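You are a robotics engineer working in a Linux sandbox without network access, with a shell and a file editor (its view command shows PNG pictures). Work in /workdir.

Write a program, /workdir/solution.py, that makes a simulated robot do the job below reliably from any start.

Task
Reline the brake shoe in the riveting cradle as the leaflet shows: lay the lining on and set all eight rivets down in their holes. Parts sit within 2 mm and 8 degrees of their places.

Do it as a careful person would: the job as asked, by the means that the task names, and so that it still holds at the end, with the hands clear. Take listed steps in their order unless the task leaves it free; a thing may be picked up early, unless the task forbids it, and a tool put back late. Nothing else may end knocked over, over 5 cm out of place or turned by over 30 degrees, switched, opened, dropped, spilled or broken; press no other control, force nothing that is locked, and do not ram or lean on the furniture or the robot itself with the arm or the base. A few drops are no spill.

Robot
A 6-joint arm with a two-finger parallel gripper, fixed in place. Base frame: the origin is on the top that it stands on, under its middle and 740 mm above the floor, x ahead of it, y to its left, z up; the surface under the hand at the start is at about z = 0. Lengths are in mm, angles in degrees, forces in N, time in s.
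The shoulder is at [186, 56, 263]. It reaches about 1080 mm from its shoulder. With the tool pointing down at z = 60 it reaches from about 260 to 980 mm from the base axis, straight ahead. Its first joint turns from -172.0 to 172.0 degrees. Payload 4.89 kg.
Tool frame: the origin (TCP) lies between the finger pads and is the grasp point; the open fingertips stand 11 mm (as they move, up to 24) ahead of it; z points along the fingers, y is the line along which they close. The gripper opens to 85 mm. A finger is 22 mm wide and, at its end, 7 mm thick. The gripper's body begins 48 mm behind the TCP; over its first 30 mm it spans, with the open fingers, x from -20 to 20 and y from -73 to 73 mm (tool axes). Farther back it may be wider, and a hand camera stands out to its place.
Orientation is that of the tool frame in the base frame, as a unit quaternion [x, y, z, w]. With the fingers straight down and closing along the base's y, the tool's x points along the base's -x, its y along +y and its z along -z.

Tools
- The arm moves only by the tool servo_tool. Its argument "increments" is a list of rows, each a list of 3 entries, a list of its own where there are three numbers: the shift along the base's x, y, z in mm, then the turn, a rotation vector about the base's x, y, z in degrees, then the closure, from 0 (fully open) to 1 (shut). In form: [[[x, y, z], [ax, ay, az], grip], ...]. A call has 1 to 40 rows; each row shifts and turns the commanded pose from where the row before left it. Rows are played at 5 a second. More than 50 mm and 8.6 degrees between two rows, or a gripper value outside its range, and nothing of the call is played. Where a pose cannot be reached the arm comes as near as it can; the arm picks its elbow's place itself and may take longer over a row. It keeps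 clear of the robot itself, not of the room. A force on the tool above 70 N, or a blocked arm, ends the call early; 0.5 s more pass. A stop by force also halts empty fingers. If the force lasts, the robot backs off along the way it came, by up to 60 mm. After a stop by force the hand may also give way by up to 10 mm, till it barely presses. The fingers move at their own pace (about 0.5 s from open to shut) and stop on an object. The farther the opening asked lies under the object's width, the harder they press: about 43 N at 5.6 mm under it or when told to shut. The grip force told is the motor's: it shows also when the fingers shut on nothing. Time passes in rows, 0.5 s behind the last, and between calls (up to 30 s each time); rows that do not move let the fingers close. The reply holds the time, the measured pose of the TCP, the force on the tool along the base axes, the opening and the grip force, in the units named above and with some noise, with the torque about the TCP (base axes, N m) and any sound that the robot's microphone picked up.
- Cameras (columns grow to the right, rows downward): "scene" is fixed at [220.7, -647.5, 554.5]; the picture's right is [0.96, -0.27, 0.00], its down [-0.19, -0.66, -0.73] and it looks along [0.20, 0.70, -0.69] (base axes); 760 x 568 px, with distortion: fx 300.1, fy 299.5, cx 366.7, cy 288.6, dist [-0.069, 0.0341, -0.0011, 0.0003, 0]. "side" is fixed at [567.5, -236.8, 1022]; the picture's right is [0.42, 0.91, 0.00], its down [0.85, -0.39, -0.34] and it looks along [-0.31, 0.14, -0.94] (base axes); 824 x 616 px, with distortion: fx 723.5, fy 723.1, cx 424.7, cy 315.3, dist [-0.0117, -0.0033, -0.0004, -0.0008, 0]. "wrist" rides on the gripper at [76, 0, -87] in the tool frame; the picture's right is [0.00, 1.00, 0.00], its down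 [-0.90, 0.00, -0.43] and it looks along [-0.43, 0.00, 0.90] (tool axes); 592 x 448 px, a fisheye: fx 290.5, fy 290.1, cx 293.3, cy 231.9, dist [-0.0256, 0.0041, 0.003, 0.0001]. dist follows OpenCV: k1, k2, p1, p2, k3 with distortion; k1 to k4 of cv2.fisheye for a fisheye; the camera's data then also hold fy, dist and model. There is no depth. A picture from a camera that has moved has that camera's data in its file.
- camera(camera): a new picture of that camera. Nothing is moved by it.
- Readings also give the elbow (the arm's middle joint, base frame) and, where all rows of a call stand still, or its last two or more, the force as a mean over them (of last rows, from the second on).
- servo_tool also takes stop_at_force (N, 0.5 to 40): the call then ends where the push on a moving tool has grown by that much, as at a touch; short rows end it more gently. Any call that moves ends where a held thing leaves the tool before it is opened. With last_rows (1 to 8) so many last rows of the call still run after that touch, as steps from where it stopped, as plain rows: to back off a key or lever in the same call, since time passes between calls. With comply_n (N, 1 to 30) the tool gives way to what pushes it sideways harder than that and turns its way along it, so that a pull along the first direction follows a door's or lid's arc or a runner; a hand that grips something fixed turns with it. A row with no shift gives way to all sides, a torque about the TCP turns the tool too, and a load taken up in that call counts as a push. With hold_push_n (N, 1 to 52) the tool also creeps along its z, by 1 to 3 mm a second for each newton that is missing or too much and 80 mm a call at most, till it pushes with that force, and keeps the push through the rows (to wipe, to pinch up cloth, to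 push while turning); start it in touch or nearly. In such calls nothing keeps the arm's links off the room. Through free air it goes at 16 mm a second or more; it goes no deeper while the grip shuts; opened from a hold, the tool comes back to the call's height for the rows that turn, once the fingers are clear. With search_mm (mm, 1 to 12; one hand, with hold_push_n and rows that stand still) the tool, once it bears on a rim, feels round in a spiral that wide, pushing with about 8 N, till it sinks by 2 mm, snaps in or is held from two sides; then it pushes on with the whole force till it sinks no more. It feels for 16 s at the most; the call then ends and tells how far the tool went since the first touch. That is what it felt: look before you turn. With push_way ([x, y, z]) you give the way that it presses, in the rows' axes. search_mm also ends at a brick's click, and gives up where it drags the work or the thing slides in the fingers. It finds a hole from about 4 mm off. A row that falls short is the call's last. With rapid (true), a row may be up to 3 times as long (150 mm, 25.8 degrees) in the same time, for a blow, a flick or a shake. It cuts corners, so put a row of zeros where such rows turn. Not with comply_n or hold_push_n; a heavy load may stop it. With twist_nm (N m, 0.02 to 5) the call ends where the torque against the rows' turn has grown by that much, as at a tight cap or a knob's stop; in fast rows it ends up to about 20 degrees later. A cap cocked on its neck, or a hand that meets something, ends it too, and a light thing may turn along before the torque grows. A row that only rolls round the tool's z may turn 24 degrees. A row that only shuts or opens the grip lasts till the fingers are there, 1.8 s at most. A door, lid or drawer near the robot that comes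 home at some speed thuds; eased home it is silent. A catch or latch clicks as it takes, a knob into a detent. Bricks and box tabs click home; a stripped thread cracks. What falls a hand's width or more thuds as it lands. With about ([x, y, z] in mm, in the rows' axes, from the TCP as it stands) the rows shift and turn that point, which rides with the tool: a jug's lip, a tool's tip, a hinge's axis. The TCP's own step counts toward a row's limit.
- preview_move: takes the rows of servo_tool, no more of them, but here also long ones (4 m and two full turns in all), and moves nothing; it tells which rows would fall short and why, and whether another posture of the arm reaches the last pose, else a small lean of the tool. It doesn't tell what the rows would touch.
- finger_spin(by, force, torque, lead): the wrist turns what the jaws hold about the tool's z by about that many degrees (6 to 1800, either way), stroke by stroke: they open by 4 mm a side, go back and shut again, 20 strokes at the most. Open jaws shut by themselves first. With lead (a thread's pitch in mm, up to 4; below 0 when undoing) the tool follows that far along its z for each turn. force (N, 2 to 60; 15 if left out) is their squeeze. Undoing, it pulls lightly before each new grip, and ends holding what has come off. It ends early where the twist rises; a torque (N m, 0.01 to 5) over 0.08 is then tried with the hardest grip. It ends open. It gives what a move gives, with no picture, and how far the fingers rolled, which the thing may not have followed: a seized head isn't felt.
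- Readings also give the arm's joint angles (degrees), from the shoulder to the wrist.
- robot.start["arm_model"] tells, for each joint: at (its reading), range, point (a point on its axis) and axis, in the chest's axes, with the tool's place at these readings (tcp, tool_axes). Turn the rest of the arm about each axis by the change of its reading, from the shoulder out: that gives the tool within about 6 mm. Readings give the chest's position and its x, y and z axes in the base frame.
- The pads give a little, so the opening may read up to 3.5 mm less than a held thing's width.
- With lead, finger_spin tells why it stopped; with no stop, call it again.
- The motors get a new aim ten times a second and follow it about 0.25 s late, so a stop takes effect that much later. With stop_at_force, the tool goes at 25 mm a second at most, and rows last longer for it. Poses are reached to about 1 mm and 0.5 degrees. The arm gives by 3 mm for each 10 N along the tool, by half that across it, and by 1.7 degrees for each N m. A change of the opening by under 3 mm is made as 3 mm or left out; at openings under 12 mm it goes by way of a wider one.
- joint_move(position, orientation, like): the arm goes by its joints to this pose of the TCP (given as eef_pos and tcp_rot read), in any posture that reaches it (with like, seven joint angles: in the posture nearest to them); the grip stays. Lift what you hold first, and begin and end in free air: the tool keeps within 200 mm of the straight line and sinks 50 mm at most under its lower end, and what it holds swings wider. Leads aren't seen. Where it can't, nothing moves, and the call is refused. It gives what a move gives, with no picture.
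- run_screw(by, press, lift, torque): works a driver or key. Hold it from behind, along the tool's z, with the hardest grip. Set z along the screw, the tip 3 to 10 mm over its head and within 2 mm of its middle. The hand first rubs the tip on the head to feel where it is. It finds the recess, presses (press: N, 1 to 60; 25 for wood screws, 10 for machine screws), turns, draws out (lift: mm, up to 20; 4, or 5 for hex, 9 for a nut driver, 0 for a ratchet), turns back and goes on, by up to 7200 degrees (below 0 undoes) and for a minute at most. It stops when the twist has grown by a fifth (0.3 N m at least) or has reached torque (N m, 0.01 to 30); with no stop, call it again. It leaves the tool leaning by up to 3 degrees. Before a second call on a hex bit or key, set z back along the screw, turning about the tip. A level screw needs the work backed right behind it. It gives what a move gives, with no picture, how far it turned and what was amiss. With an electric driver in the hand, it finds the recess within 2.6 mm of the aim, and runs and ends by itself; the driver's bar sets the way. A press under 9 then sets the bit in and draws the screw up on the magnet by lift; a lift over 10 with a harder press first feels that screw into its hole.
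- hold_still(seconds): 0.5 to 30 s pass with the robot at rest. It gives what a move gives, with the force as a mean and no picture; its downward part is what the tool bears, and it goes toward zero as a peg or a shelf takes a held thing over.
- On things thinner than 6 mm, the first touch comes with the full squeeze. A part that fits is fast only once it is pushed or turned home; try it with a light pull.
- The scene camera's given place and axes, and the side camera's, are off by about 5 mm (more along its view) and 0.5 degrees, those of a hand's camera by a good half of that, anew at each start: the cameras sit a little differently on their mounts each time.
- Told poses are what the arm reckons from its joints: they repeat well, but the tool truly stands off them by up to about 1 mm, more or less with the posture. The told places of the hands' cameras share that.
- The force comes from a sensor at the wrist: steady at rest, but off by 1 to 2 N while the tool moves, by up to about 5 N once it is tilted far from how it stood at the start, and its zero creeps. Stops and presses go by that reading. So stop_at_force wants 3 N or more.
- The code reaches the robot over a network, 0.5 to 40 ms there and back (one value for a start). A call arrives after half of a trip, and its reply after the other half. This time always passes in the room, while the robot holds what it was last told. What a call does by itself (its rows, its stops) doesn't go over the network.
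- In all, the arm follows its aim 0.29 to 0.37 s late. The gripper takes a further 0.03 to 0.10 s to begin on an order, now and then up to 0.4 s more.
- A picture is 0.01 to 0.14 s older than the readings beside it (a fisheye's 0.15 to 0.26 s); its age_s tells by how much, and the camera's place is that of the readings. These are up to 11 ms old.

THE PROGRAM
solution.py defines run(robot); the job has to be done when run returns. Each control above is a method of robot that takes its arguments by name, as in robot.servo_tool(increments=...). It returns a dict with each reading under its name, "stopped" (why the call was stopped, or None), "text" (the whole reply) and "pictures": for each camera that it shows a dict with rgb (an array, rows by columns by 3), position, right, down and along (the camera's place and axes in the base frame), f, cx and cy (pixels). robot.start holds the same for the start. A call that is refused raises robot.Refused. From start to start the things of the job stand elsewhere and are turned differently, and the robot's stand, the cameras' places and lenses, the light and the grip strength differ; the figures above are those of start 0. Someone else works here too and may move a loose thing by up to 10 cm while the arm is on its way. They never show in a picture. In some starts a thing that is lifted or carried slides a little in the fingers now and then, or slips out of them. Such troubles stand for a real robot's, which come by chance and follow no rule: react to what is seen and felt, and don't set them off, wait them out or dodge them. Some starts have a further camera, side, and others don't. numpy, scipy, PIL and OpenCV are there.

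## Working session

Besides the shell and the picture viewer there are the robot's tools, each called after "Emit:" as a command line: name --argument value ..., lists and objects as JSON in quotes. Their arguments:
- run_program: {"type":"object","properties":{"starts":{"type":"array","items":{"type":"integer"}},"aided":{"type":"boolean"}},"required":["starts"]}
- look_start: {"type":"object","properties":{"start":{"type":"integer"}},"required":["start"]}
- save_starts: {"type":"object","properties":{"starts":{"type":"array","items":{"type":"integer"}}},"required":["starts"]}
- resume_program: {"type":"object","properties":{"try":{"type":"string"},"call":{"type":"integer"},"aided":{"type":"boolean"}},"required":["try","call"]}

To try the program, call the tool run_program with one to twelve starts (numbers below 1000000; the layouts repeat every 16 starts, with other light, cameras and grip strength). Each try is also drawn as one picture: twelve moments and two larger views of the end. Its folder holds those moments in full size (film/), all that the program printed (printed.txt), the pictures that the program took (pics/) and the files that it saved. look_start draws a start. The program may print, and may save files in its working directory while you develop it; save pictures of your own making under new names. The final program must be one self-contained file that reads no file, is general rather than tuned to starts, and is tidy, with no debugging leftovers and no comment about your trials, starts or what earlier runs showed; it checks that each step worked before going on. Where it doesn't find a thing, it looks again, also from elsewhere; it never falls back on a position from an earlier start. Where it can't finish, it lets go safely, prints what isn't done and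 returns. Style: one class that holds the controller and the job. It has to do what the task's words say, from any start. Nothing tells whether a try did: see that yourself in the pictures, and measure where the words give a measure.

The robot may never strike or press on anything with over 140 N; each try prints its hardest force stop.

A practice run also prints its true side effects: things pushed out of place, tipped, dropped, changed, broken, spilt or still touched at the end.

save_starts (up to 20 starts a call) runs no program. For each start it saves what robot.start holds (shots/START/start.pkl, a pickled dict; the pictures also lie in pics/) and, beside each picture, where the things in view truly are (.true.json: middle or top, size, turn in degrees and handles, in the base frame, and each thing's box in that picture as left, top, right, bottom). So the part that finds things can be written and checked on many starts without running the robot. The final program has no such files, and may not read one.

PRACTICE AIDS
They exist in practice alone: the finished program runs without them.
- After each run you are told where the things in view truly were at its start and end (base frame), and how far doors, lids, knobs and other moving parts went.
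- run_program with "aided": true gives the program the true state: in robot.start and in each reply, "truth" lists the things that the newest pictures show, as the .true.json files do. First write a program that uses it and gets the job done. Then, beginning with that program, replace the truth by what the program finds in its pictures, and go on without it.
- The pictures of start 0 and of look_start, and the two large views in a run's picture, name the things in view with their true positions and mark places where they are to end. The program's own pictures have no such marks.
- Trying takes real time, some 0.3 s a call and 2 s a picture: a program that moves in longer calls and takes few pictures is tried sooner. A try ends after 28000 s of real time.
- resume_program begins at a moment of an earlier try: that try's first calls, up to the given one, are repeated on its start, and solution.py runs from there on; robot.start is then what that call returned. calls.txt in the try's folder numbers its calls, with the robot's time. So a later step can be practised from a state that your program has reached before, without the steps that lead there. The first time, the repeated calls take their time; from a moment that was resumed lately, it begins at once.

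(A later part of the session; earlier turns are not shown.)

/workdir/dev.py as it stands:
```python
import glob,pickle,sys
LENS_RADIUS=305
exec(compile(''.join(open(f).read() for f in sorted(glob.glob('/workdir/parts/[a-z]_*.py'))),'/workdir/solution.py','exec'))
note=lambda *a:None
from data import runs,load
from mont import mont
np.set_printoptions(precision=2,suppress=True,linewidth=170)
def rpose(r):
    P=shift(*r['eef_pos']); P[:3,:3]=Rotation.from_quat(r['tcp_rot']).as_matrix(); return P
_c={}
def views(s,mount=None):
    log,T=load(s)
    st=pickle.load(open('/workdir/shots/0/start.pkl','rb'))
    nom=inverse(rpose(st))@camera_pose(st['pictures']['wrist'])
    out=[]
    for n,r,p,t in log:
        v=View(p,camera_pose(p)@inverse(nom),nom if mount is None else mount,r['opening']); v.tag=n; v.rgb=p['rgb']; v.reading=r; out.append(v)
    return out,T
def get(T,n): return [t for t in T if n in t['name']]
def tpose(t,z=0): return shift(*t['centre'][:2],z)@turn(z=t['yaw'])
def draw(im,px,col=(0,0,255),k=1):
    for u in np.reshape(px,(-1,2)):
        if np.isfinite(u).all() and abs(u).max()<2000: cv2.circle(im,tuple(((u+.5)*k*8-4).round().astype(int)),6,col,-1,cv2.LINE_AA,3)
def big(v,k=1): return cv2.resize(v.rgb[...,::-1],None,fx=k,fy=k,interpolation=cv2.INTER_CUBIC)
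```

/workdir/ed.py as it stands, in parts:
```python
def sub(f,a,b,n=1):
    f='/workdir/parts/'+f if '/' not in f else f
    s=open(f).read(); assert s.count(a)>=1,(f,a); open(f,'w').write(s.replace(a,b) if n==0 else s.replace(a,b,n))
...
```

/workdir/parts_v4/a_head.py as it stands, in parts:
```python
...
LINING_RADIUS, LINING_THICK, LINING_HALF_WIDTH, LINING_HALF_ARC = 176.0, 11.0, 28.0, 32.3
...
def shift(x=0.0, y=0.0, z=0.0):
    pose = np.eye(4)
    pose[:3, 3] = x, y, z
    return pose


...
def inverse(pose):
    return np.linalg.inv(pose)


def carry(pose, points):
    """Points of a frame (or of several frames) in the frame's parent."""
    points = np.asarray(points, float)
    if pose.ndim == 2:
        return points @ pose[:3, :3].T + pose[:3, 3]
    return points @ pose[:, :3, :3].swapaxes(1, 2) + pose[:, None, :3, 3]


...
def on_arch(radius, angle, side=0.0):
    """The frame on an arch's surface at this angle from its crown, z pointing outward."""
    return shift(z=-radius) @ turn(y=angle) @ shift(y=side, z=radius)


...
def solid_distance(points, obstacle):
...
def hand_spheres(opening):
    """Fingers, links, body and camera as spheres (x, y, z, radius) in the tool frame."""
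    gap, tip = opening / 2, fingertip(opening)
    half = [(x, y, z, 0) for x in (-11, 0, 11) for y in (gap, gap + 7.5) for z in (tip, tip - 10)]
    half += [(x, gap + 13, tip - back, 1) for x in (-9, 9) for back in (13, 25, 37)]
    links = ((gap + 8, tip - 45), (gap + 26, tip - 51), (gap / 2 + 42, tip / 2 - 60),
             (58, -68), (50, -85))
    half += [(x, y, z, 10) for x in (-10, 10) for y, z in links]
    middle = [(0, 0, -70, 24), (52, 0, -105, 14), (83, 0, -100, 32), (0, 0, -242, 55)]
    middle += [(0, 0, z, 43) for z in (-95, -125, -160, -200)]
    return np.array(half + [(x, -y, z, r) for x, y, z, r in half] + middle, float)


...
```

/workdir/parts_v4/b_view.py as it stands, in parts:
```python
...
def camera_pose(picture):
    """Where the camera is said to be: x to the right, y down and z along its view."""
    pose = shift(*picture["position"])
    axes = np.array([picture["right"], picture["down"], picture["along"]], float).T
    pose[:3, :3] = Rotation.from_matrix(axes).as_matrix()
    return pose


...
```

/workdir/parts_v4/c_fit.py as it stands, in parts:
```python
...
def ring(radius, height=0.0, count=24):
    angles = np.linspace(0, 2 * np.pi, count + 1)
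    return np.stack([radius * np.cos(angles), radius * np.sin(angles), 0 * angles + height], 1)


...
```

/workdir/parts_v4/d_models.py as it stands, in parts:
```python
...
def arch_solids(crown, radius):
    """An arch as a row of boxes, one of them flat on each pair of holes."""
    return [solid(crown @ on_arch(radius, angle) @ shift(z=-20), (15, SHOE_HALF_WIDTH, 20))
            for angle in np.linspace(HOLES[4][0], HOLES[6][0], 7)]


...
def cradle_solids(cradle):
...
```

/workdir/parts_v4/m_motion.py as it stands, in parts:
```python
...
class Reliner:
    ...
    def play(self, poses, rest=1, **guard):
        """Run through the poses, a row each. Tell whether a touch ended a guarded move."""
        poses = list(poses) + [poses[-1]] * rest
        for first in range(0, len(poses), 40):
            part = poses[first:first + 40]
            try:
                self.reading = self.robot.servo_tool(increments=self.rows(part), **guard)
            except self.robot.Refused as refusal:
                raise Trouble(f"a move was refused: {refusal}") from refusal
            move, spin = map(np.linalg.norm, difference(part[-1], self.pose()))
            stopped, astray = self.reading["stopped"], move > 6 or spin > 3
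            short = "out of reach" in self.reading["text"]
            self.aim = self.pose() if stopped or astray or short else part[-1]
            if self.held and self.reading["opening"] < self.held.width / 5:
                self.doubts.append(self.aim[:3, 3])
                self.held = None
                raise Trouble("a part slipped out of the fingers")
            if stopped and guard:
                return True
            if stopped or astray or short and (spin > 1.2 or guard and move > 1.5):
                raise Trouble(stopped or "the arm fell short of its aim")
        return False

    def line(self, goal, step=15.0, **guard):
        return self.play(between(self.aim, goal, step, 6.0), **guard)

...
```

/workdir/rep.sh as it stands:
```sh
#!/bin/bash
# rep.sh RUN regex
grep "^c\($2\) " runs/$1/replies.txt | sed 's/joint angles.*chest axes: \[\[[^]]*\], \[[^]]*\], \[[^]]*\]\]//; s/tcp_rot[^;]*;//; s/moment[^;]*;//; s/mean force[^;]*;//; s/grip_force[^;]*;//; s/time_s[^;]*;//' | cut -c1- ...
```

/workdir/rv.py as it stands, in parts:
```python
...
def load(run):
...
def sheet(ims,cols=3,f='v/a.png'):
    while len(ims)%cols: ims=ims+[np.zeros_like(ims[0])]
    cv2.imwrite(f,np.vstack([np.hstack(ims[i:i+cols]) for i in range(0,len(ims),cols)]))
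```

```bash
cd /workdir && cat parts/e_rivets.py; cat exp/e6.py; cat summ.py
```

```text
@dataclass(eq=False)
class Rivet:
    """A loose rivet: its pose, how clearly it was seen, and how often the hand failed to take it."""
    pose: np.ndarray
    score: float
    sure: bool = False
    misses: int = 0


def grid_of(pose, reach, cell):
    """The pose shifted over a level grid, the unshifted one first."""
    steps = sorted(np.arange(-reach, reach + cell / 2, cell), key=abs)
    poses = np.tile(pose, (len(steps) ** 2, 1, 1))
    poses[:, :2, 3] += list(product(steps, steps))
    return poses


def rivet_match(views, poses, layer="brass"):
    """How well the views show a rivet's silhouette with brass inside it, for each pose.

    The layer "shine" also takes anything white for brass; it serves where a rivet is expected.
    """
    inside = np.vstack([ring(4.5, -1, 6)[1:], [(0, 0, -1), (0, 0, -8), (0, 0, -13)]])
    edges, brass = [], []
    for view in views:
        pixels, normals = edge_pixels(view, rivet_outline, poses)
        edges.append((edge_strength(view, pixels, normals) * view.sample(view.free, pixels)).mean(1))
        brass.append(view.sample(view.layers[layer], view.project(carry(poses, inside))).mean(1))
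    return np.mean(edges, 0) * np.sqrt((np.mean(brass, 0) + np.max(brass, 0)) / 2)


def best_views(views, point, count=4):
    """The views that see a point most steeply and closely."""
    def remoteness(view):
        way = view.camera[:3, 3] - point
        return np.linalg.norm(way) / unit(way)[2] ** 2
    around = point + ring(10, count=4)
    return sorted((view for view in views if view.sees(around).all()), key=remoteness)[:count]


def rivet_near(views, point, grounds, reach=7.5):
    """The rivet that rests near a point at one of these heights, and how well it matches."""
    views = best_views(views, point)
    if not views:
        return None, 0.0
    standing, upside_down = shift(z=RIVET_LENGTH), turn(x=180)
    lying = [turn(z=yaw) @ shift(8, 0, LYING_HEIGHT) @ turn(y=LYING_TILT)
             for yaw in range(0, 360, 20)]
    results = []
    for rests in ([standing], [upside_down], lying):
        best, best_score = None, -1.0
        for rest, ground in product(rests, grounds):
            poses = grid_of(shift(*point[:2], ground) @ rest, reach, 1.5)
            scores = rivet_match(views, poses)
            if scores.max() > best_score:
                best, best_score = poses[scores.argmax()], scores.max()
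        best = settle_rivet(views, best)
        results.append((best, rivet_match(views, best[None])[0]))
        if results[-1][1] > CLEAR_RIVET:
            break
    return max(results, key=lambda result: result[1])


def fit_rivet(views, pose, axes, spread):
    """Fit a rivet that may be off by the spread along and about the axes of another frame."""
    frame = axes.copy()
    frame[:3, 3] = carry(pose, (0, 0, -HEAD_THICK / 2))
    rest = inverse(frame) @ pose

    def outline(eye):
        points, ways = rivet_outline(carry(inverse(rest), eye))
        return carry(rest, points), ways @ rest[:3, :3].T
    return fit([(view, outline) for view in views], frame, spread, (3, 2, 1.5))[0] @ rest


def settle_rivet(views, pose):
    """Fit a rivet that rests on something level."""
    return fit_rivet(views, pose, np.eye(4), (2, 2, 0, 0, 0, 0 if abs(pose[2, 2]) > 0.9 else 8))


def rivet_anyhow(views, point):
    """The rivet whose bulk is at a point, whichever way it leans, and how well it matches."""
    moves, found = np.array(list(product((0, -2, 2, -4, 4), repeat=3))), []
    for slant in range(0, 181, 20):
        for yaw in np.linspace(0, 360, 1 + int(17 * np.sin(np.radians(slant))), endpoint=False):
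            poses = np.tile(turn(z=yaw) @ turn(y=slant) @ shift(z=5), (len(moves), 1, 1))
            poses[:, :3, 3] += point + moves
            scores = rivet_match(views, poses)
            found.append((scores.max(), poses[scores.argmax()]))
    poses = [fit_rivet(views, pose, pose, (2, 2, 2, 10, 10, 0))
             for _, pose in sorted(found, key=lambda result: -result[0])[:6]]
    return max(((pose, rivet_match(views, pose[None])[0]) for pose in poses),
               key=lambda result: result[1])


def brass_spots(views, centre, reach, cell=2.0):
    """Places on the bench where the views show a spot of brass."""
    steps = np.arange(-reach, reach, cell)
    grid = np.dstack(np.meshgrid(steps, steps, indexing="ij")) + centre[:2]
    spots = np.zeros(grid.shape[:2])
    for height in (LYING_HEIGHT, RIVET_LENGTH, BOARD_TOP + RIVET_LENGTH):
        brass = np.nan_to_num(top_down(views, "brass", grid, height))
        spot = ndimage.gaussian_filter(brass, 3 / cell) - ndimage.gaussian_filter(brass, 10 / cell)
        np.maximum(spots, spot, out=spots)
    peaks = (spots > 0.17) & (spots == ndimage.maximum_filter(spots, int(14 / cell)))
    return [np.r_[place, BOARD_TOP] for place in grid[peaks]]


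def brass_bulks(views, centre, reach, cell=2.5):
    """Points in the room at which at least two of the views show brass."""
    steps = np.arange(-reach, reach, cell)
    grid = np.stack(np.meshgrid(centre[0] + steps, centre[1] + steps, np.arange(0, 135, cell)), -1)
    brass = []
    for view in views:
        pixels = view.project(grid)
        brass.append(view.sample(view.layers["brass"], pixels) * view.sample(view.free, pixels))
    brass = np.sort(brass, 0)
    bulk = ndimage.gaussian_filter((brass[-2] + brass[-3:].min(0)) / 2, 3 / cell)
    peaks = (bulk > 0.3) & (bulk == ndimage.maximum_filter(bulk, int(14 / cell)))
    return grid[peaks][np.argsort(-bulk[peaks])]


def without_rivet(views, pose):
    """Copies of the views in which the brass of this rivet is wiped out."""
    views = [copy(view) for view in views]
    for view in views:
        view.layers = {"brass": view.layers["brass"].copy()}
        hull = cv2.convexHull(edge_pixels(view, rivet_outline, pose[None])[0][0].astype(np.int32))
        cv2.fillConvexPoly(view.layers["brass"], hull, 0)
        cv2.polylines(view.layers["brass"], [hull], True, 0, 3)
    return views


def sift_rivets(views, found):
    """The true ones of these (pose, score), the clearest first; no brass serves two of them."""
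    rivets = []
    for pose, _ in sorted(found, key=lambda result: -result[1]):
        seeing = [] if pose is None else best_views(views, pose[:3, 3])
        score = rivet_match(seeing, pose[None])[0] if seeing else 0.0
        if score > LEAST_RIVET:
            rivets.append(Rivet(pose, score))
            views = without_rivet(views, pose)
    return rivets


def held_rivet(view, expected):
    """The pose in the tool frame of a rivet between the pads, and how well it matches.

    A view can't tell a slide along its line of sight, so only slides across that are tried.
    """
    head = carry(expected, (0, 0, -HEAD_THICK / 2))
    across = unit(np.cross((0, 1, 0), head - view.mount[:3, 3]) + (1, 0, 0))
    slides = sorted(np.arange(-10, 10.1, 0.5), key=abs)
    best, best_score = None, -1.0
    for tilt, roll in product((0, -6, 6, -12, 12, -20, 20, -30, 30), (0, -5, 5, -10, 10)):
        rest = shift(*head) @ turn(roll, tilt) @ shift(*-head) @ expected
        poses = view.hand @ np.array([shift(*slide * across) @ rest for slide in slides])
        scores = rivet_match([view], poses, "shine") - np.abs(slides) / 100 - np.hypot(tilt, roll) / 300
        if scores.max() > best_score:
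            best, best_score = poses[scores.argmax()], scores.max()
    axes = view.hand @ turn(y=-np.degrees(np.arcsin(across[2])))
    best = fit_rivet([view], best, axes, (1, 0.3, 0, 2, 3, 2))
    return inverse(view.hand) @ best, rivet_match([view], best[None], "shine")[0]


def hole_shows(view, hole):
    """What a slanting view shows in a hole: "seated", "empty" or "other"; None if it can't tell.

    A seated head lies below the lining's face, so that the hole's far wall shows beyond it.
    """
    eye = carry(inverse(hole), view.camera[:3, 3])
    slant = np.hypot(*eye[:2]) / max(eye[2], 1)
    if not 0.33 < slant < 1.2 or np.linalg.norm(eye) > 280:
        return None
    sunk, far = np.array([SEAT_DEPTH * slant, 0, 0]), slice(8, 17)
    zones = (ring(3.5, 0, 8) + sunk / 2, ring(HEAD_RADIUS - 2)[far] + sunk,
             ring(HEAD_RADIUS + 0.1)[far] + sunk / 2, ring(COUNTERBORE + 2.3))
    pixels = [view.project(carry(hole @ turn(z=heading(eye)), zone)) for zone in zones]
    shown = [view.sample(view.free, zone) > 0.5 for zone in pixels]
    if np.mean(np.concatenate(shown[:3])) < 0.85 or shown[3].mean() < 0.5:
        return None
    colour = np.dstack([view.layers["yellow"], view.layers["green"]])
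    middle, edge, wall, around = (view.sample(colour, zone[ok]) for zone, ok in zip(
        pixels, (shown[0], shown[1] & shown[2], shown[1] & shown[2], shown[3])))
    plain = np.median(around, 0)
    head = np.mean((middle[:, 0] > plain[0] + 0.3) | (middle[:, 1] > max(plain[1] + 0.1, 5.4)))
    sunken = np.mean((wall < edge - 0.17).any(1))
    beside = np.mean(around[:, 0] > plain[0] + 0.3)
    hole_shows.last = slant, head, sunken, beside
    if beside > 0.1:
        return "other"
    return "seated" if head > 0.85 and sunken > 0.5 else "empty" if head < 0.6 else "other"

_run0=run
def run(robot):
    if robot.start['time_s']<1: return _run0(robot)
    me=Reliner.__new__(Reliner); st=dict(robot.start)
    spy=_Spy(robot); spy.start=dict(st)
    spy.start.update(robot.hold_still(seconds=0.5)); spy.start['pictures']=robot.camera(camera='wrist')['pictures']
    me.__init__(spy); _ME.append(me)
    V,me.mount,me.cradle,me.lining,me.leaflet,me.boards=_pickle.load(open('/workdir/runs/019_start9/views.pkl','rb'))
    me.cradle=shift(309.9,-75.1,98.0)@turn(z=-89.93); me.lining=None; me.opening=0.0
    try:
        view=me.look()
        lining=me.fit_lining([view],shift(z=35)@me.bed(),(6,4,6,0,4,0)); held=inverse(view.hand)@lining
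        me.held=Held(held,56)
        me.line(shift(*DROP[:3])@me.aim@turn(z=DROP[3]),15)
        me.held=None; me.grip(85.0); me.line(shift(z=60)@me.aim)
        for places in (((-270, 0), (0, -40), (270, 0)), ((-400, -90), (-150, 40), (150, -90))):
            me.look_down(places,330)
        note([t for t in _VIEWS[-1][4] if t['name'].endswith('lining')])
    except Exception: note(_tb.format_exc())
    _pickle.dump((_VIEWS,me.mount,me.cradle,me.lining,me.leaflet,me.boards),open('views.pkl','wb'))
import sys,glob,re
for d in sorted(glob.glob('/workdir/runs/%03d_*'%int(sys.argv[1])),key=lambda d:int(d.split('start')[1])):
    L=open(d+'/notes.txt').read().split('\n'); out=[]; pushes=[]
    for l in L:
        m=re.match(r'(\d+)s c(\d+) #(-?\d+) (.*)',l)
        if not m: continue
        t,c,v,s=m.groups(); w=s.split()
        if w[0]=='push': out.append(('' if w[1]=='0' else ',')+'%.1f'%float(w[3]))
        elif w[0]=='set': out.append(f' s{w[1]}d{float(w[3]):.0f}:')
        elif w[0]=='in': out.append(' L:')
        elif w[0]=='held' and (float(w[1])<.35 or max(abs(float(x)) for x in re.search(r'\[(.*?)\]',s)[1].split())>1.5): out.append(f' [#{v} held {w[1]} '+''.join(re.findall(r'\[.*?\]',s)[:2])+']')
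        elif w[0]=='TROUBLE': out.append(f' <c{c}#{v} {" ".join(w[1:])[:42]}>')
        elif w[0]=='press': out.append(f' PRESS{float(w[3]):.1f}')
        elif w[0]=='aside': out.append(' ASIDE')
        elif w[0]=='seat' and w[1]=='again': out.append(f' again#{v}:{w[3]}')
        elif w[0]=='flip': out.append(' f')
        elif w[0]=='way': out.append('r')
        elif w[0]=='lining' and w[1]=='off' and not any('off' in o for o in out): out.append(' off'+re.search(r'\[.*?\]',s)[0])
        elif w[0]=='Traceback': out.append(' CRASH')
        elif w[0]=='cpu': out.append(f' | {t}s cpu{float(w[1]):.0f}')
    print(d.split('_')[-1],''.join(out)[:int(sys.argv[2]) if len(sys.argv)>2 else 900])
```

```bash
cd /workdir && ./rep.sh 022_start13 "20[5-9]" 700; ./rep.sh 022_start13 "21[01]" 700; grep -n "c20[0-9]\|c21[0-9]\|c22[0-9]" runs/022_start13/notes.txt | cut -c1-260; cat rv.py | head -50
```

```text
c205 camera 0  {'camera': 'wrist'} | taken
c206 preview_move 18 [-37.5 -120.6 -82.6] {} | every row is in reach
c207 servo_tool 18 [-8.5 -134.8 -38.1] {} |  eef_pos: [206.9, -50.3, 73.4] ;  force: [-0.6, -2.2, -0.5] ;   opening: 24.7 ;  
c208 camera 0  {'camera': 'wrist'} | taken
c209 servo_tool 4 [-21.6 9.7 -31.6] {} |  eef_pos: [188.4, -42.4, 47.0] ;  force: [6.8, -7.4, 14.9] ;  opening: 20.9 ;  
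c210 servo_tool 7 [-13.1 5.0 -15.3] {'stop_at_force': 8} |  eef_pos: [187.8, -42.3, 46.3] ;  force: [-0.5, -1.7, 0.2] ;  opening: 20.9 ;   ; stopped in row 3: the force on the tool changed by as much as was asked; the commanded pose now lies on the row's line, as far along as the tool got
c211 servo_tool 5 [15.1 -7.0 25.0] {} |  eef_pos: [203.4, -49.0, 71.4] ;  force: [-0.5, -2.5, -0.8] ;  opening: 20.9 ;  
74:308s c205 #46 rivets ((0.70 (170 -33 8) 0.20))
75:323s c208 #47 pick [169.6 -32.7 8.4] match 0.58 [-1.2 -0.7 0.0] [0.0 0.0 1.4] cost 21.79 lean 36.00 hold 108.78 [-49.4 37.9 129.4 -46.4 -103.5 160.7] True 21.00
76:326s c210 #47 stopped: stopped in row 3: the force on the tool changed by as much as was aske | open 20.90 at (187.80 -42.30 46.30)
77:326s c210 #47 TROUBLE the fingers met something on the way to a part
78:342s c220 #50 rivets ((0.63 (170 -32 8) 0.20))
79:359s c223 #51 pick [169.8 -32.1 8.4] match 0.61 [0.2 0.0 0.0] [-0.0 -0.0 3.7] cost 28.71 lean 36.00 hold 108.78 [-51.3 37.9 129.5 -46.5 -102.8 161.8] True 21.00
80:362s c225 #51 stopped: stopped in row 3: the force on the tool changed by as much as was aske | open 20.50 at (187.60 -39.90 47.30)
81:362s c225 #51 TROUBLE the fingers met something on the way to a part
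"""helpers to inspect a run's views"""
import pickle,glob,sys,numpy as np,cv2
from dev import *
def load(run):
    d=sorted(glob.glob('/workdir/runs/%03d_*'%run if isinstance(run,int) else '/workdir/runs/'+run))
    d=d[0]
    V,mount,cradle,lining,leaflet,boards=pickle.load(open(d+'/views.pkl','rb'))
    class Lazy:
        def __len__(s): return len(V)
        def __getitem__(s,i):
            if isinstance(i,slice): return [s[k] for k in range(*i.indices(len(V)))]
            p,h,o,t,tr=V[i]; v=View(p,h,mount,o); v.rgb=p['rgb']; v.t=t; v.truth=tr; return v
    return Lazy(),dict(mount=mount,cradle=cradle,lining=lining,leaflet=leaflet,boards=boards)
def crop(v,point,r=60,K=4,draws=(),label=None):
    im=big(v,K)
    for px,col in draws: draw(im,px,col,K)
    c=v.project(np.array(point,float)).round().astype(int)
    im=cv2.copyMakeBorder(im,r*K*2,r*K*2,r*K*2,r*K*2,cv2.BORDER_CONSTANT)
    c=np.clip(c,[-r,-r],[592+r,448+r])
    im=im[(c[1]+r)*K:(c[1]+3*r)*K,(c[0]+r)*K:(c[0]+3*r)*K].copy()
    if label: cv2.putText(im,str(label),(5,20),0,.6,(0,255,0),2)
    return im
def sheet(ims,cols=3,f='v/a.png'):
    while len(ims)%cols: ims=ims+[np.zeros_like(ims[0])]
    cv2.imwrite(f,np.vstack([np.hstack(ims[i:i+cols]) for i in range(0,len(ims),cols)]))
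```

```bash
cd /workdir && grep "^c209\|^c224\|^c207\|^c222\|^c210" runs/022_start13/replies.txt | cut -c1-900; grep -n "c23[0-9]\|c24[0-9]" runs/022_start13/notes.txt | cut -c1-260; ls runs/022_start13 runs/022_start13/film; cat runs/022_start13/printed.txt | tail -5
```

```text
c207 servo_tool 18 [-8.5 -134.8 -38.1] {} | time_s: 323.2 ; eef_pos: [206.9, -50.3, 73.4] ; tcp_rot: [0.214, 0.926, 0.068, -0.302] ; force: [-0.6, -2.2, -0.5] ; mean force: [-0.78, -2.06, -0.22] ; moment: [0.31, -0.02, -0.2] ; opening: 24.7 ; grip_force: 0.1 ; joint angles: [-48.9, 38.4, 0.0, 129.1, -46.3, -103.5, 161.2] ; elbow: [239.0, -194.1, 596.0] ; joints allow a turn about the tool's z of: [10.0, -330.0] ; chest position: [-0.0, -0.1, 262.8] ; chest axes: [[1.0, 0.0, 0.0], [0.0, 1.0, 0.0], [0.0, 0.0, 1.0]]
c209 servo_tool 4 [-21.6 9.7 -31.6] {} | time_s: 324.7 ; eef_pos: [188.4, -42.4, 47.0] ; tcp_rot: [0.205, 0.933, 0.064, -0.289] ; force: [6.8, -7.4, 14.9] ; moment: [0.03, -1.07, -0.41] ; opening: 20.9 ; grip_force: 0.0 ; joint angles: [-51.1, 41.0, 0.0, 132.8, -37.9, -104.5, 157.7] ; elbow: [240.0, -213.1, 583.9] ; joints allow a turn about the tool's z of: [10.0, -330.0] ; chest position: [-0.0, -0.1, 262.8] ; chest axes: [[1.0, 0.0, 0.0001], [0.0, 1.0, 0.0], [-0.0001, 0.0, 1.0]]
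c210 servo_tool 7 [-13.1 5.0 -15.3] {'stop_at_force': 8} | time_s: 325.8 ; eef_pos: [187.8, -42.3, 46.3] ; tcp_rot: [0.204, 0.935, 0.063, -0.283] ; force: [-0.5, -1.7, 0.2] ; moment: [0.24, -0.08, -0.17] ; opening: 20.9 ; grip_force: 0.0 ; joint angles: [-51.5, 40.6, 0.0, 133.3, -37.0, -104.5, 157.2] ; elbow: [238.0, -212.2, 586.0] ; joints allow a turn about the tool's z of: [10.0, -330.0] ; chest position: [-0.0, -0.1, 262.8] ; chest axes: [[1.0, 0.0, 0.0], [0.0, 1.0, 0.0], [0.0, 0.0, 1.0]] ; stopped in row 3: the force on the tool changed by as much as was asked; the commanded pose now lies on the row's line, as far along as the tool got
c222 servo_tool 35 [-31.9 -6.8 -43.7] {} | time_s: 359.3 ; eef_pos: [205.3, -52.0, 76.5] ; tcp_rot: [0.239, 0.92, 0.077, -0.302] ; force: [-1.1, -2.1, 0.1] ; mean force: [-0.98, -2.13, -0.57] ; moment: [0.28, -0.15, -0.19] ; opening: 24.3 ; grip_force: 0.1 ; joint angles: [-50.9, 38.0, 0.0, 129.4, -46.8, -102.9, 162.1] ; elbow: [230.1, -199.0, 597.9] ; joints allow a turn about the tool's z of: [10.0, -330.0] ; chest position: [-0.0, -0.1, 262.8] ; chest axes: [[1.0, 0.0, 0.0], [0.0, 1.0, 0.0], [0.0, 0.0, 1.0]]
c224 servo_tool 4 [-19.3 12.2 -31.6] {} | time_s: 360.7 ; eef_pos: [188.1, -40.5, 48.1] ; tcp_rot: [0.213, 0.93, 0.067, -0.293] ; force: [4.5, -6.6, 9.4] ; moment: [0.19, -0.64, -0.38] ; opening: 20.5 ; grip_force: 0.1 ; joint angles: [-51.2, 41.2, 0.0, 132.7, -38.4, -104.2, 158.7] ; elbow: [241.0, -214.2, 582.9] ; joints allow a turn about the tool's z of: [10.0, -330.0] ; chest position: [-0.0, -0.1, 262.8] ; chest axes: [[1.0, 0.0, 0.0001], [0.0, 1.0, 0.0], [-0.0001, 0.0, 1.0]]
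82:378s c235 #54 rivets ((0.62 (169 -32 8) 0.20))
83:396s c238 #55 pick [169.2 -32.1 8.4] match 0.48 [-1.4 -0.9 0.0] [-0.0 -0.0 3.5] cost 26.35 lean 24.00 hold 90.05 [-42.5 25.3 137.9 -34.1 -106.9 122.1] True 30.00
84:409s c245 #56 held 0.64 [-1.2 -0.1 -0.9] [-0.5 0.4 -0.3] cost 28.44 lean 12.41 [13.7 29.9 117.4 -42.5 -82.2 148.8]
85:409s c245 #56    true slide [-2.4 0.3 -0.4] err [1.1 -0.4 -0.4]
86:410s c248 #57 held 0.66 [-0.0 -0.1 0.0] [3.6 6.9 0.7] cost 27.37 lean 11.79 [13.8 29.5 117.9 -41.7 -82.5 149.3]
87:410s c248 #57    true slide [-0.8 0.3 -0.6] err [1.0 -0.5 0.4]
88:410s c248 #57 aside [294.5 226.2 40.3] 14.95 0.21
runs/022_start13:
calls.txt
film
film.png
notes.txt
pics
printed.txt
replies.txt
solution.py
views.pkl

runs/022_start13/film:
00_0s.png
01_28s.png
02_45s.png
03_73s.png
04_113s.png
05_134s.png
06_171s.png
07_202s.png
08_250s.png
09_319s.png
10_389s.png
11_466s.png
```

```bash
cd /workdir && cat > t9.py <<'E'
from rv import *
V,st=load('022_start13')
np.set_printoptions(precision=1,suppress=True)
print(st['cradle'][:3,3],st['lining'][:3,3])
for pos,q in (([188.4,-42.4,47.0],[0.205,0.933,0.064,-0.289]),([187.8,-42.3,46.3],[0.204,0.935,0.063,-0.283]),([188.1,-40.5,48.1],[0.213,0.93,0.067,-0.293])):
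    P=shift(*pos); P[:3,:3]=Rotation.from_quat(q).as_matrix()
    S=hand_spheres(21)
    pts=carry(P,S[:,:3])
    d=np.min([solid_distance(pts,o) for o in arch_solids(st['lining'],LINING_RADIUS)],0)-S[:,3]
    i=np.argsort(d)[:3]; print(d[i],S[i])
    edge=np.array([carry(st['lining']@on_arch(LINING_RADIUS,a,-28),(0,0,0)) for a in range(-12,13,4)])
    print(np.c_[edge,carry(inverse(P),edge)])
E
python3 t9.py
```

```text
[308.7  25.2  98.2] [309.9  24.6 109.2]
[11.7 13.4 15.8] [[-10.  50. -85.  10.]
 [  0.   0. -95.  43.]
 [-10.  58. -68.  10.]]
[[281.9  61.2 105.4  -1.2 133.3 -71.5]
 [281.9  49.1 107.5  -4.2 122.3 -76.1]
 [281.9  36.9 108.9  -7.7 111.3 -80.1]
 [281.9  24.6 109.3 -11.6 100.1 -83.4]
 [281.9  12.3 108.9 -16.1  89.  -86. ]
 [281.9   0.1 107.7 -21.   77.9 -87.9]
 [281.9 -12.  105.6 -26.4  66.9 -89. ]]
[13.  14.4 17.1] [[-10.  50. -85.  10.]
 [  0.   0. -95.  43.]
 [-10.  58. -68.  10.]]
[[281.9  61.2 105.4  -2.6 133.5 -72.4]
 [281.9  49.1 107.5  -5.6 122.5 -77. ]
 [281.9  36.9 108.9  -9.1 111.4 -81. ]
 [281.9  24.6 109.3 -13.1 100.2 -84.2]
 [281.9  12.3 108.9 -17.6  89.1 -86.7]
 [281.9   0.1 107.7 -22.5  78.  -88.6]
 [281.9 -12.  105.6 -27.8  66.9 -89.6]]
[11.2 13.5 15.1] [[-10.  50. -85.  10.]
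 [  0.   0. -95.  43.]
 [-10.  58. -68.  10.]]
[[281.9  61.2 105.4  -0.1 132.4 -70. ]
 [281.9  49.1 107.5  -3.2 121.5 -74.8]
 [281.9  36.9 108.9  -6.8 110.5 -78.9]
 [281.9  24.6 109.3 -10.9  99.4 -82.4]
 [281.9  12.3 108.9 -15.5  88.4 -85.1]
 [281.9   0.1 107.7 -20.6  77.4 -87.1]
 [281.9 -12.  105.6 -26.1  66.5 -88.4]]
```

```bash
cd /workdir && cat > t9.py <<'E'
from rv import *
V,st=load('022_start13')
np.set_printoptions(precision=1,suppress=True)
for pos,q in (([188.4,-42.4,47.0],[0.205,0.933,0.064,-0.289]),([187.8,-42.3,46.3],[0.204,0.935,0.063,-0.283]),([188.1,-40.5,48.1],[0.213,0.93,0.067,-0.293])):
    P=shift(*pos); P[:3,:3]=Rotation.from_quat(q).as_matrix()
    S=hand_spheres(21)
    pts=carry(P,S[:,:3])
    d=np.min([solid_distance(pts,o) for o in cradle_solids(st['cradle'])],0)-S[:,3]
    i=np.argsort(d)[:3]; print(d[i],S[i].tolist())
    edge=np.array([(271,y,85.5) for y in range(-83,-46,6)])
    print(np.c_[edge,carry(inverse(P),edge)])
E
python3 t9.py
```

```text
[ 8.4 14.7 16.6] [[0.0, 0.0, -95.0, 43.0], [-10.0, 58.0, -68.0, 10.0], [-10.0, 50.0, -85.0, 10.0]]
[[271.  -83.   85.5 -54.1  -2.2 -83.8]
 [271.  -77.   85.5 -52.    3.3 -82.4]
 [271.  -71.   85.5 -50.    8.7 -80.9]
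 [271.  -65.   85.5 -47.9  14.2 -79.5]
 [271.  -59.   85.5 -45.8  19.6 -78.1]
 [271.  -53.   85.5 -43.8  25.1 -76.6]
 [271.  -47.   85.5 -41.7  30.5 -75.2]]
[ 9.3 16.  17.6] [[0.0, 0.0, -95.0, 43.0], [-10.0, 58.0, -68.0, 10.0], [-10.0, 50.0, -85.0, 10.0]]
[[271.  -83.   85.5 -55.3  -2.2 -84. ]
 [271.  -77.   85.5 -53.2   3.3 -82.6]
 [271.  -71.   85.5 -51.1   8.7 -81.2]
 [271.  -65.   85.5 -49.   14.2 -79.8]
 [271.  -59.   85.5 -47.   19.6 -78.4]
 [271.  -53.   85.5 -44.9  25.1 -77. ]
 [271.  -47.   85.5 -42.8  30.5 -75.6]]
[ 8.9 14.  16.4] [[0.0, 0.0, -95.0, 43.0], [-10.0, 58.0, -68.0, 10.0], [-10.0, 50.0, -85.0, 10.0]]
[[271.  -83.   85.5 -54.9  -2.2 -84. ]
 [271.  -77.   85.5 -52.7   3.2 -82.5]
 [271.  -71.   85.5 -50.6   8.6 -81. ]
 [271.  -65.   85.5 -48.5  14.  -79.5]
 [271.  -59.   85.5 -46.3  19.4 -78. ]
 [271.  -53.   85.5 -44.2  24.8 -76.5]
 [271.  -47.   85.5 -42.   30.2 -75.1]]
```

```bash
cd /workdir && cat > t9.py <<'E'
import cv2,numpy as np
ims=[]
for f in ('09_319s','10_389s'):
    im=cv2.imread('runs/022_start13/film/%s.png'%f); print(im.shape); ims.append(im)
cv2.imwrite('v/a.png',np.hstack(ims))
E
python3 t9.py
```

```text
(400, 640, 3)
(400, 640, 3)
```

View /workdir/v/a.png

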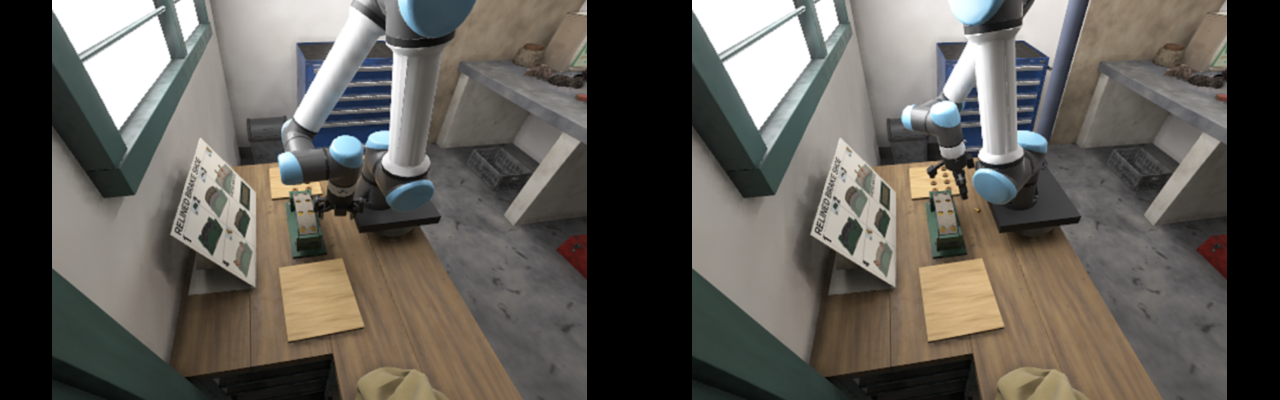

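```bash
cd /workdir && cat > t9.py <<'E'
from rv import *
import json
st=pickle.load(open('shots/0/start.pkl','rb'))
ims=[]
for cam in ('scene','side'):
    p=st['pictures'][cam]
    C=camera_pose(p); H=shift(*st['eef_pos']); H[:3,:3]=Rotation.from_quat(st['tcp_rot']).as_matrix()
    K=np.array([[p['f'],0,p['cx']],[0,p['fy'],p['cy']],[0,0,1]])
    def proj(pts):
        l=carry(inverse(C)@H,pts); return cv2.projectPoints(l,np.zeros(3),np.zeros(3),K,np.array(p['dist']))[0][:,0]
    k=3
    im=cv2.resize(p['rgb'][...,::-1],None,fx=k,fy=k,interpolation=cv2.INTER_CUBIC)
    for r,z,col in ((43,-95,(0,255,0)),(51,-82,(0,0,255)),(43,-160,(0,255,0))):
        for q in proj(ring(r,z,36)): cv2.circle(im,tuple(((q+.5)*k).astype(int)),1,col,-1)
    c=((proj(np.array([[0,0,-90.]]))[0])*k).astype(int)
    im=cv2.copyMakeBorder(im,400,400,400,400,cv2.BORDER_CONSTANT)
    ims.append(im[c[1]+50:c[1]+750,c[0]+50:c[0]+750])
cv2.imwrite('v/a.png',np.hstack(ims))
E
python3 t9.py
```

```text
(no output)
```

View /workdir/v/a.png

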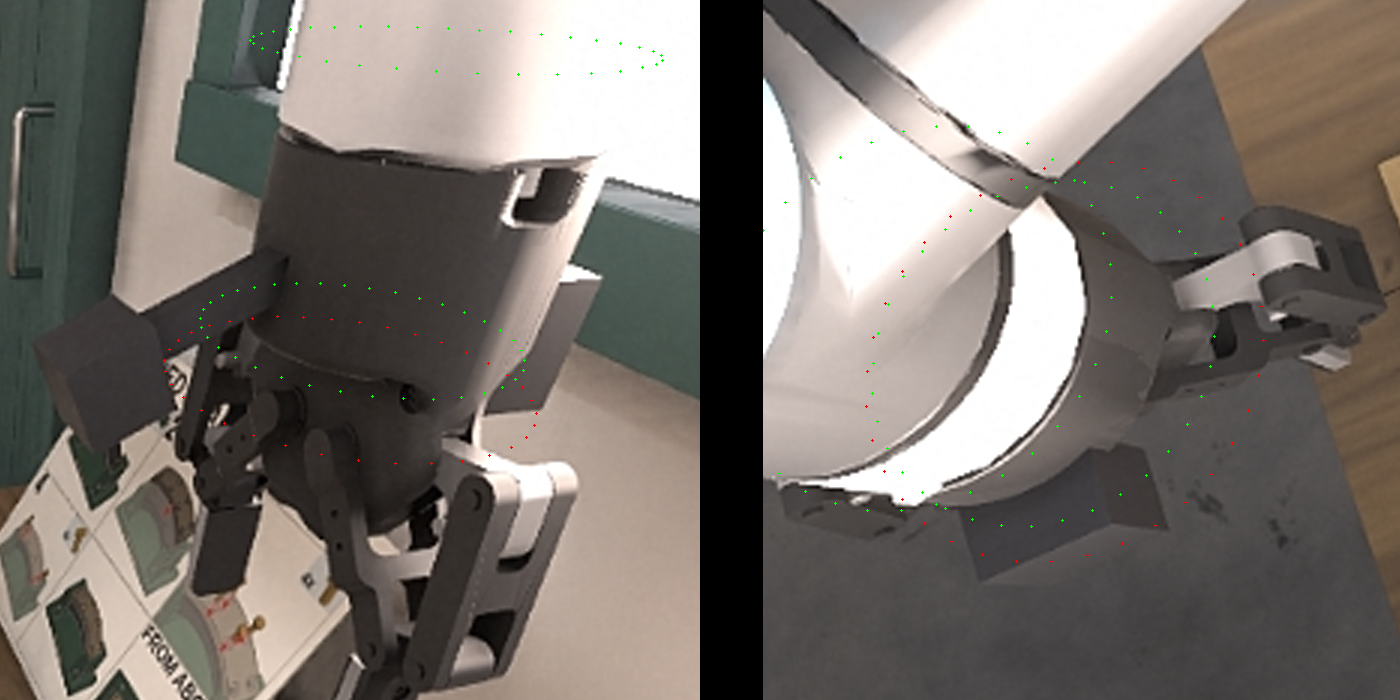

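```bash
cd /workdir && cat > t9.py <<'E'
from rv import *
import json
ims=[]
for s,cam in ((0,'scene'),(0,'side'),(1,'scene'),(2,'scene'),(3,'scene'),(5,'scene')):
    st=pickle.load(open('shots/%d/start.pkl'%s,'rb'))
    p=st['pictures'][cam]
    C=camera_pose(p); H=shift(*st['eef_pos']); H[:3,:3]=Rotation.from_quat(st['tcp_rot']).as_matrix()
    K=np.array([[p['f'],0,p['cx']],[0,p['fy'],p['cy']],[0,0,1]])
    def proj(pts):
        l=carry(inverse(C)@H,pts); return cv2.projectPoints(l,np.zeros(3),np.zeros(3),K,np.array(p['dist']))[0][:,0]
    k=int(round(2.0*np.linalg.norm(C[:3,3]-carry(H,(0,0,-100)))/p['f']))+1
    im=cv2.resize(p['rgb'][...,::-1],None,fx=k,fy=k,interpolation=cv2.INTER_CUBIC)
    for lo,hi,col in (((-54,-21,-122),(-36,21,-80),(0,0,255)),):
        P=np.array(list(product(*zip(lo,hi))),float); q=((proj(P)+.5)*k).astype(int)
        for i in range(8):
            for b in (1,2,4):
                if not i&b: cv2.line(im,tuple(q[i]),tuple(q[i|b]),col,1)
    for r,z,col in ((38,-95,(0,255,0)),(38,-140,(0,255,0))):
        for q in proj(ring(r,z,36)): cv2.circle(im,tuple(((q+.5)*k).astype(int)),1,col,-1)
    c=((proj(np.array([[0,0,-90.]]))[0])*k).astype(int)
    im=cv2.copyMakeBorder(im,2000,2000,2000,2000,cv2.BORDER_CONSTANT)
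    ims.append(im[c[1]+1750:c[1]+2250,c[0]+1750:c[0]+2250])
sheet(ims)
E
python3 t9.py
```

```text
(no output)
```

View /workdir/v/a.png

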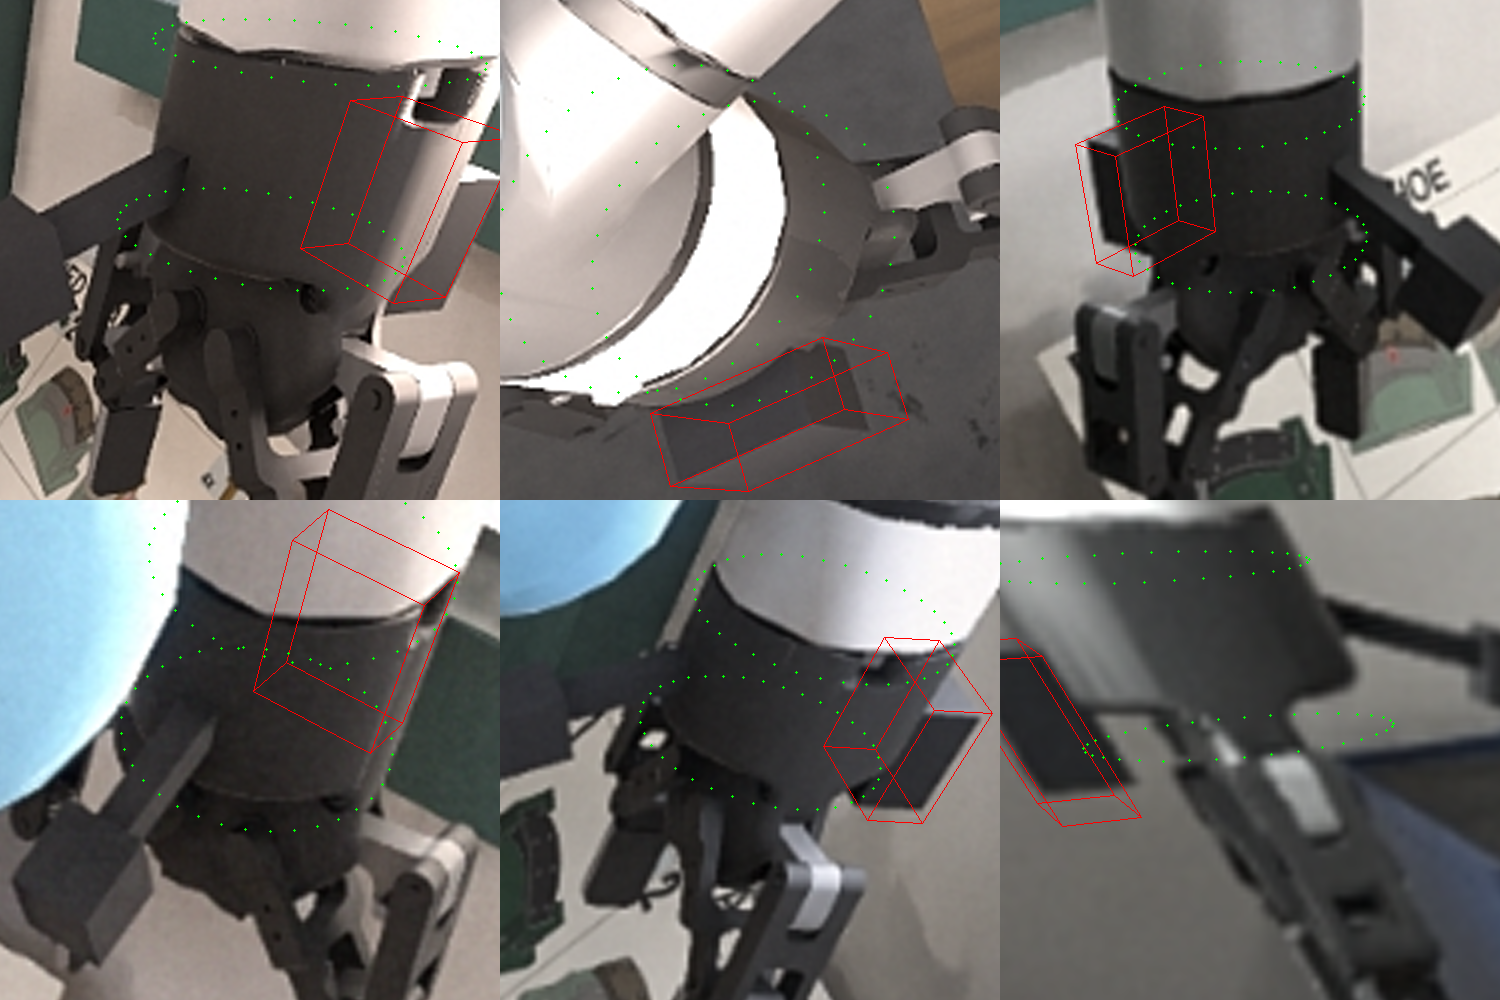

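```bash
cd /workdir && python3 - <<'E'
from ed import *
sub('parts/a_head.py',"""    half += [(x, y, z, 10) for x in (-10, 10) for y, z in links]
""","""    half += [(x, y, z, 10) for x in (-10, 10) for y, z in links]
    half += [(-46, 12, z, 11) for z in (-89, -112)]
""")
sub('parts/m_motion.py',"""            if stopped and guard:
                return True
""","""            if stopped and guard or "hold_push_n" in guard:
                return True
""")
E
grep -n "c17[0-9]\|c18[0-9]" runs/022_start6/notes.txt | cut -c1-200 | head -30; grep "^c18[23]" runs/022_start6/replies.txt | cut -c1-420; cat t8.py
```

```text
63:246s c175 #39 held 0.57 [-1.4 -0.1 -1.1] [10.9 3.9 3.3] cost 21.26 lean 50.03 [-64.0 36.6 132.3 -58.0 -70.4 -162.6]
64:246s c175 #39    true slide [-2.3 -1.9 -0.5] err [1.1 0.7 -0.0]
65:248s c178 #40 held 0.68 [0.5 0.1 0.4] [5.1 -1.7 -0.1] cost 18.95 lean 46.74 [-59.8 34.3 131.1 -58.4 -71.8 -165.8]
66:248s c178 #40    true slide [-0.7 -0.8 0.2] err [1.1 0.8 -0.2]
67:248s c178 #40 set 4 depth 14.75 lining [0.5 0.5 0.1]
68:251s c180 #40 push 0 left 0.02
69:254s c183 #41 seat 4 seated (0.61 1.00 1.00 0.00)
70:254s c183 #41 way refused True [-86.2 15.9 132.5 -31.5 -90.0 -106.2] 8.50
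71:254s c183 #41 way refused True [-86.2 15.9 132.5 -31.5 -90.0 -56.2] 9.00
72:254s c183 #41 way refused True [-86.2 15.9 132.5 -31.5 -90.0 -36.2] 9.47
73:254s c183 #41 way refused True [-86.2 15.9 132.5 -31.5 -90.0 -96.2] 10.44
74:254s c183 #41 way refused True [-86.2 15.9 132.5 -31.5 -90.0 73.8] 11.78
75:254s c183 #41 way refused True [-86.2 15.9 132.5 -31.5 -90.0 -76.2] 11.95
76:254s c183 #41 way refused True [-86.2 15.9 132.5 -31.5 -90.0 -46.2] 12.17
77:254s c183 #41 way refused True [-86.2 15.9 132.5 -31.5 -90.0 -116.2] 13.00
78:254s c183 #41 way refused True [-86.2 15.9 132.5 -31.5 -90.0 -26.2] 13.21
79:254s c183 #41 way refused True [-86.2 15.9 132.5 -31.5 -90.0 -66.2] 13.46
80:254s c183 #41 way refused True [-86.2 15.9 132.5 -31.5 -90.0 -86.2] 13.97
81:254s c183 #41 way refused True [-86.2 15.9 132.5 -31.5 -90.0 63.8] 14.50
82:254s c183 #41 way refused True [-86.2 15.9 132.5 -31.5 -90.0 153.8] 14.71
83:254s c183 #41 way refused True [-86.2 15.9 132.5 -31.5 -90.0 -126.2] 14.74
84:254s c183 #41 TROUBLE the arm finds no free way
85:254s c183 #41 way refused True [-69.3 29.8 106.2 -44.0 -90.0 -159.3] 7.56
86:254s c183 #41 way refused True [-69.3 29.8 106.2 -44.0 -90.0 -139.3] 7.61
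87:254s c183 #41 way refused True [-69.3 29.8 106.2 -44.0 -90.0 -119.3] 7.95
88:254s c183 #41 way refused True [-69.3 29.8 106.2 -44.0 -90.0 -89.3] 8.45
89:254s c183 #41 way refused True [-69.3 29.8 106.2 -44.0 -90.0 -59.3] 8.95
90:254s c183 #41 way refused True [-69.3 29.8 106.2 -44.0 -90.0 -39.3] 9.28
91:254s c183 #41 way refused True [-69.3 29.8 106.2 -44.0 -90.0 -19.3] 9.61
92:254s c183 #41 way refused True [-69.3 29.8 106.2 -44.0 -90.0 0.7] 9.95
c182 servo_tool 5 [-0.0 14.8 28.4] {} | time_s: 254.4 ; eef_pos: [293.0, 13.8, 140.4] ; tcp_rot: [0.607, 0.677, 0.318, -0.269] ; force: [-0.6, 0.7, 2.7] ; moment: [-0.37, -0.06, -0.12] ; opening: 22.0 ; grip_force: 0.1 ; joint angles: [-64.7, 35.0, 0.0, 133.8, -57.2, -70.0, -169.6] ; elbow: [169.9, -218.0, 611.0] ; joints allow a turn about the tool's z of: [300.0, 0.0] ; chest position: [-0.1, -0.1, 263.0] ; chest a
c183 camera 0  {'camera': 'wrist'} | taken
"""can a dropped rivet be taken? random resting places"""
from fake import *
import sys,time,fake,collections
class V:
    def __init__(s,h): s.hand=h
def rig(s):
    me=world(s); put(me,hand_pose((400,0,300),0)); state=dict(f=False)
    me.flipped=lambda: state['f']; me.depot=me.loose_lining
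    def play(poses,rest=1,**k):
        me.aim=poses[-1]; me.reading['opening']=me.opening or want[0]; me.reading["eef_pos"]=me.aim[:3,3]; me.reading["tcp_rot"]=Rotation.from_matrix(me.aim[:3,:3]).as_quat(); return False
    me.play=play; fl=me.flip; tk=me.take
    def take(g,h,*a): want[0]=16; tk(g,h,*a)
    me.take=take
    def flip():
        ok=fl(); state['f']^=ok; return ok
    fake.held_rivet=lambda v,p:(p,1.); fake.note_truth=lambda *a:0; me.flip=flip; me.look=lambda: V(me.aim)
    fake.settle_rivet=lambda v,p:p; fake.rivet_match=lambda v,p,l=0:[1.]
    return me
want=[16]
if __name__=='__main__':
  rng=np.random.default_rng(int(sys.argv[1])); C=collections.Counter()
  for n in range(int(sys.argv[2])):
    me=rig(rng.choice([16,17,18,19,20,21,22,23,24,25,43])); q=me.rivets.pop(rng.integers(len(me.rivets)))
    while 1:
        p=q.pose[:3,3]+rng.uniform()*(me.cradle[:3,3]-q.pose[:3,3])+rng.normal(0,25,3); g=me.grounds_at(p)
        down=rng.uniform()<.3
        P=shift(*p[:2],rng.choice(g))@turn(z=rng.uniform(0,360))@(turn(x=180) if down else shift(z=LYING_HEIGHT)@turn(y=LYING_TILT))
        pts=carry(P,np.vstack([ring(7.5,-1.5,8),ring(3.7,-20,8),ring(3.7,-11,8)])); d=me.distance(pts)
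        if d.min()>-0.5 and d[:9].min()<2 and (down or d[9:18].min()<2) and np.hypot(*(P[:2,3]-SHOULDER[:2]))>130: break
    r=Rivet(P,.9,True); me.rivets.append(r); out=[]
    fake.note=lambda *a: out.append(f"c{a[7]:.0f} L{a[9]:.0f} h{a[11]:.0f} {'PINCH' if a[13] else ''} o{a[14]:.0f}") if a[0]=='pick' else out.append(f"aside L{a[2]:.0f} up{a[3]:.1f}") if a[0]=='aside' else None
    t0=time.time(); res='FAIL pick'
    for k in range(3):
        try: me.pick_rivet(r,6); break
        except Trouble as e: out.append(str(e)[:18])
    out.append('%.1fs'%(time.time()-t0))
    if me.held:
        try:
            if not me.held.tries: raise Trouble
            me.travel(*me.setting_ways(6)); res='set'
        except Trouble:
            try: me.put_aside(); res='aside'
            except Trouble: res='FAIL aside'
    C[down,res]+=1
    if res!='set' and (len(sys.argv)>3 or 'FAIL' in res): print('down' if down else 'lie',P[:3,3].round(),'cr',carry(inverse(me.cradle),P[:3,3])[:2].round(),round(heading(P[:3,2])),'bd',carry(inverse(me.boards[0][0]),P[:3,3])[:2].round(),out,res)
  print(C)
```

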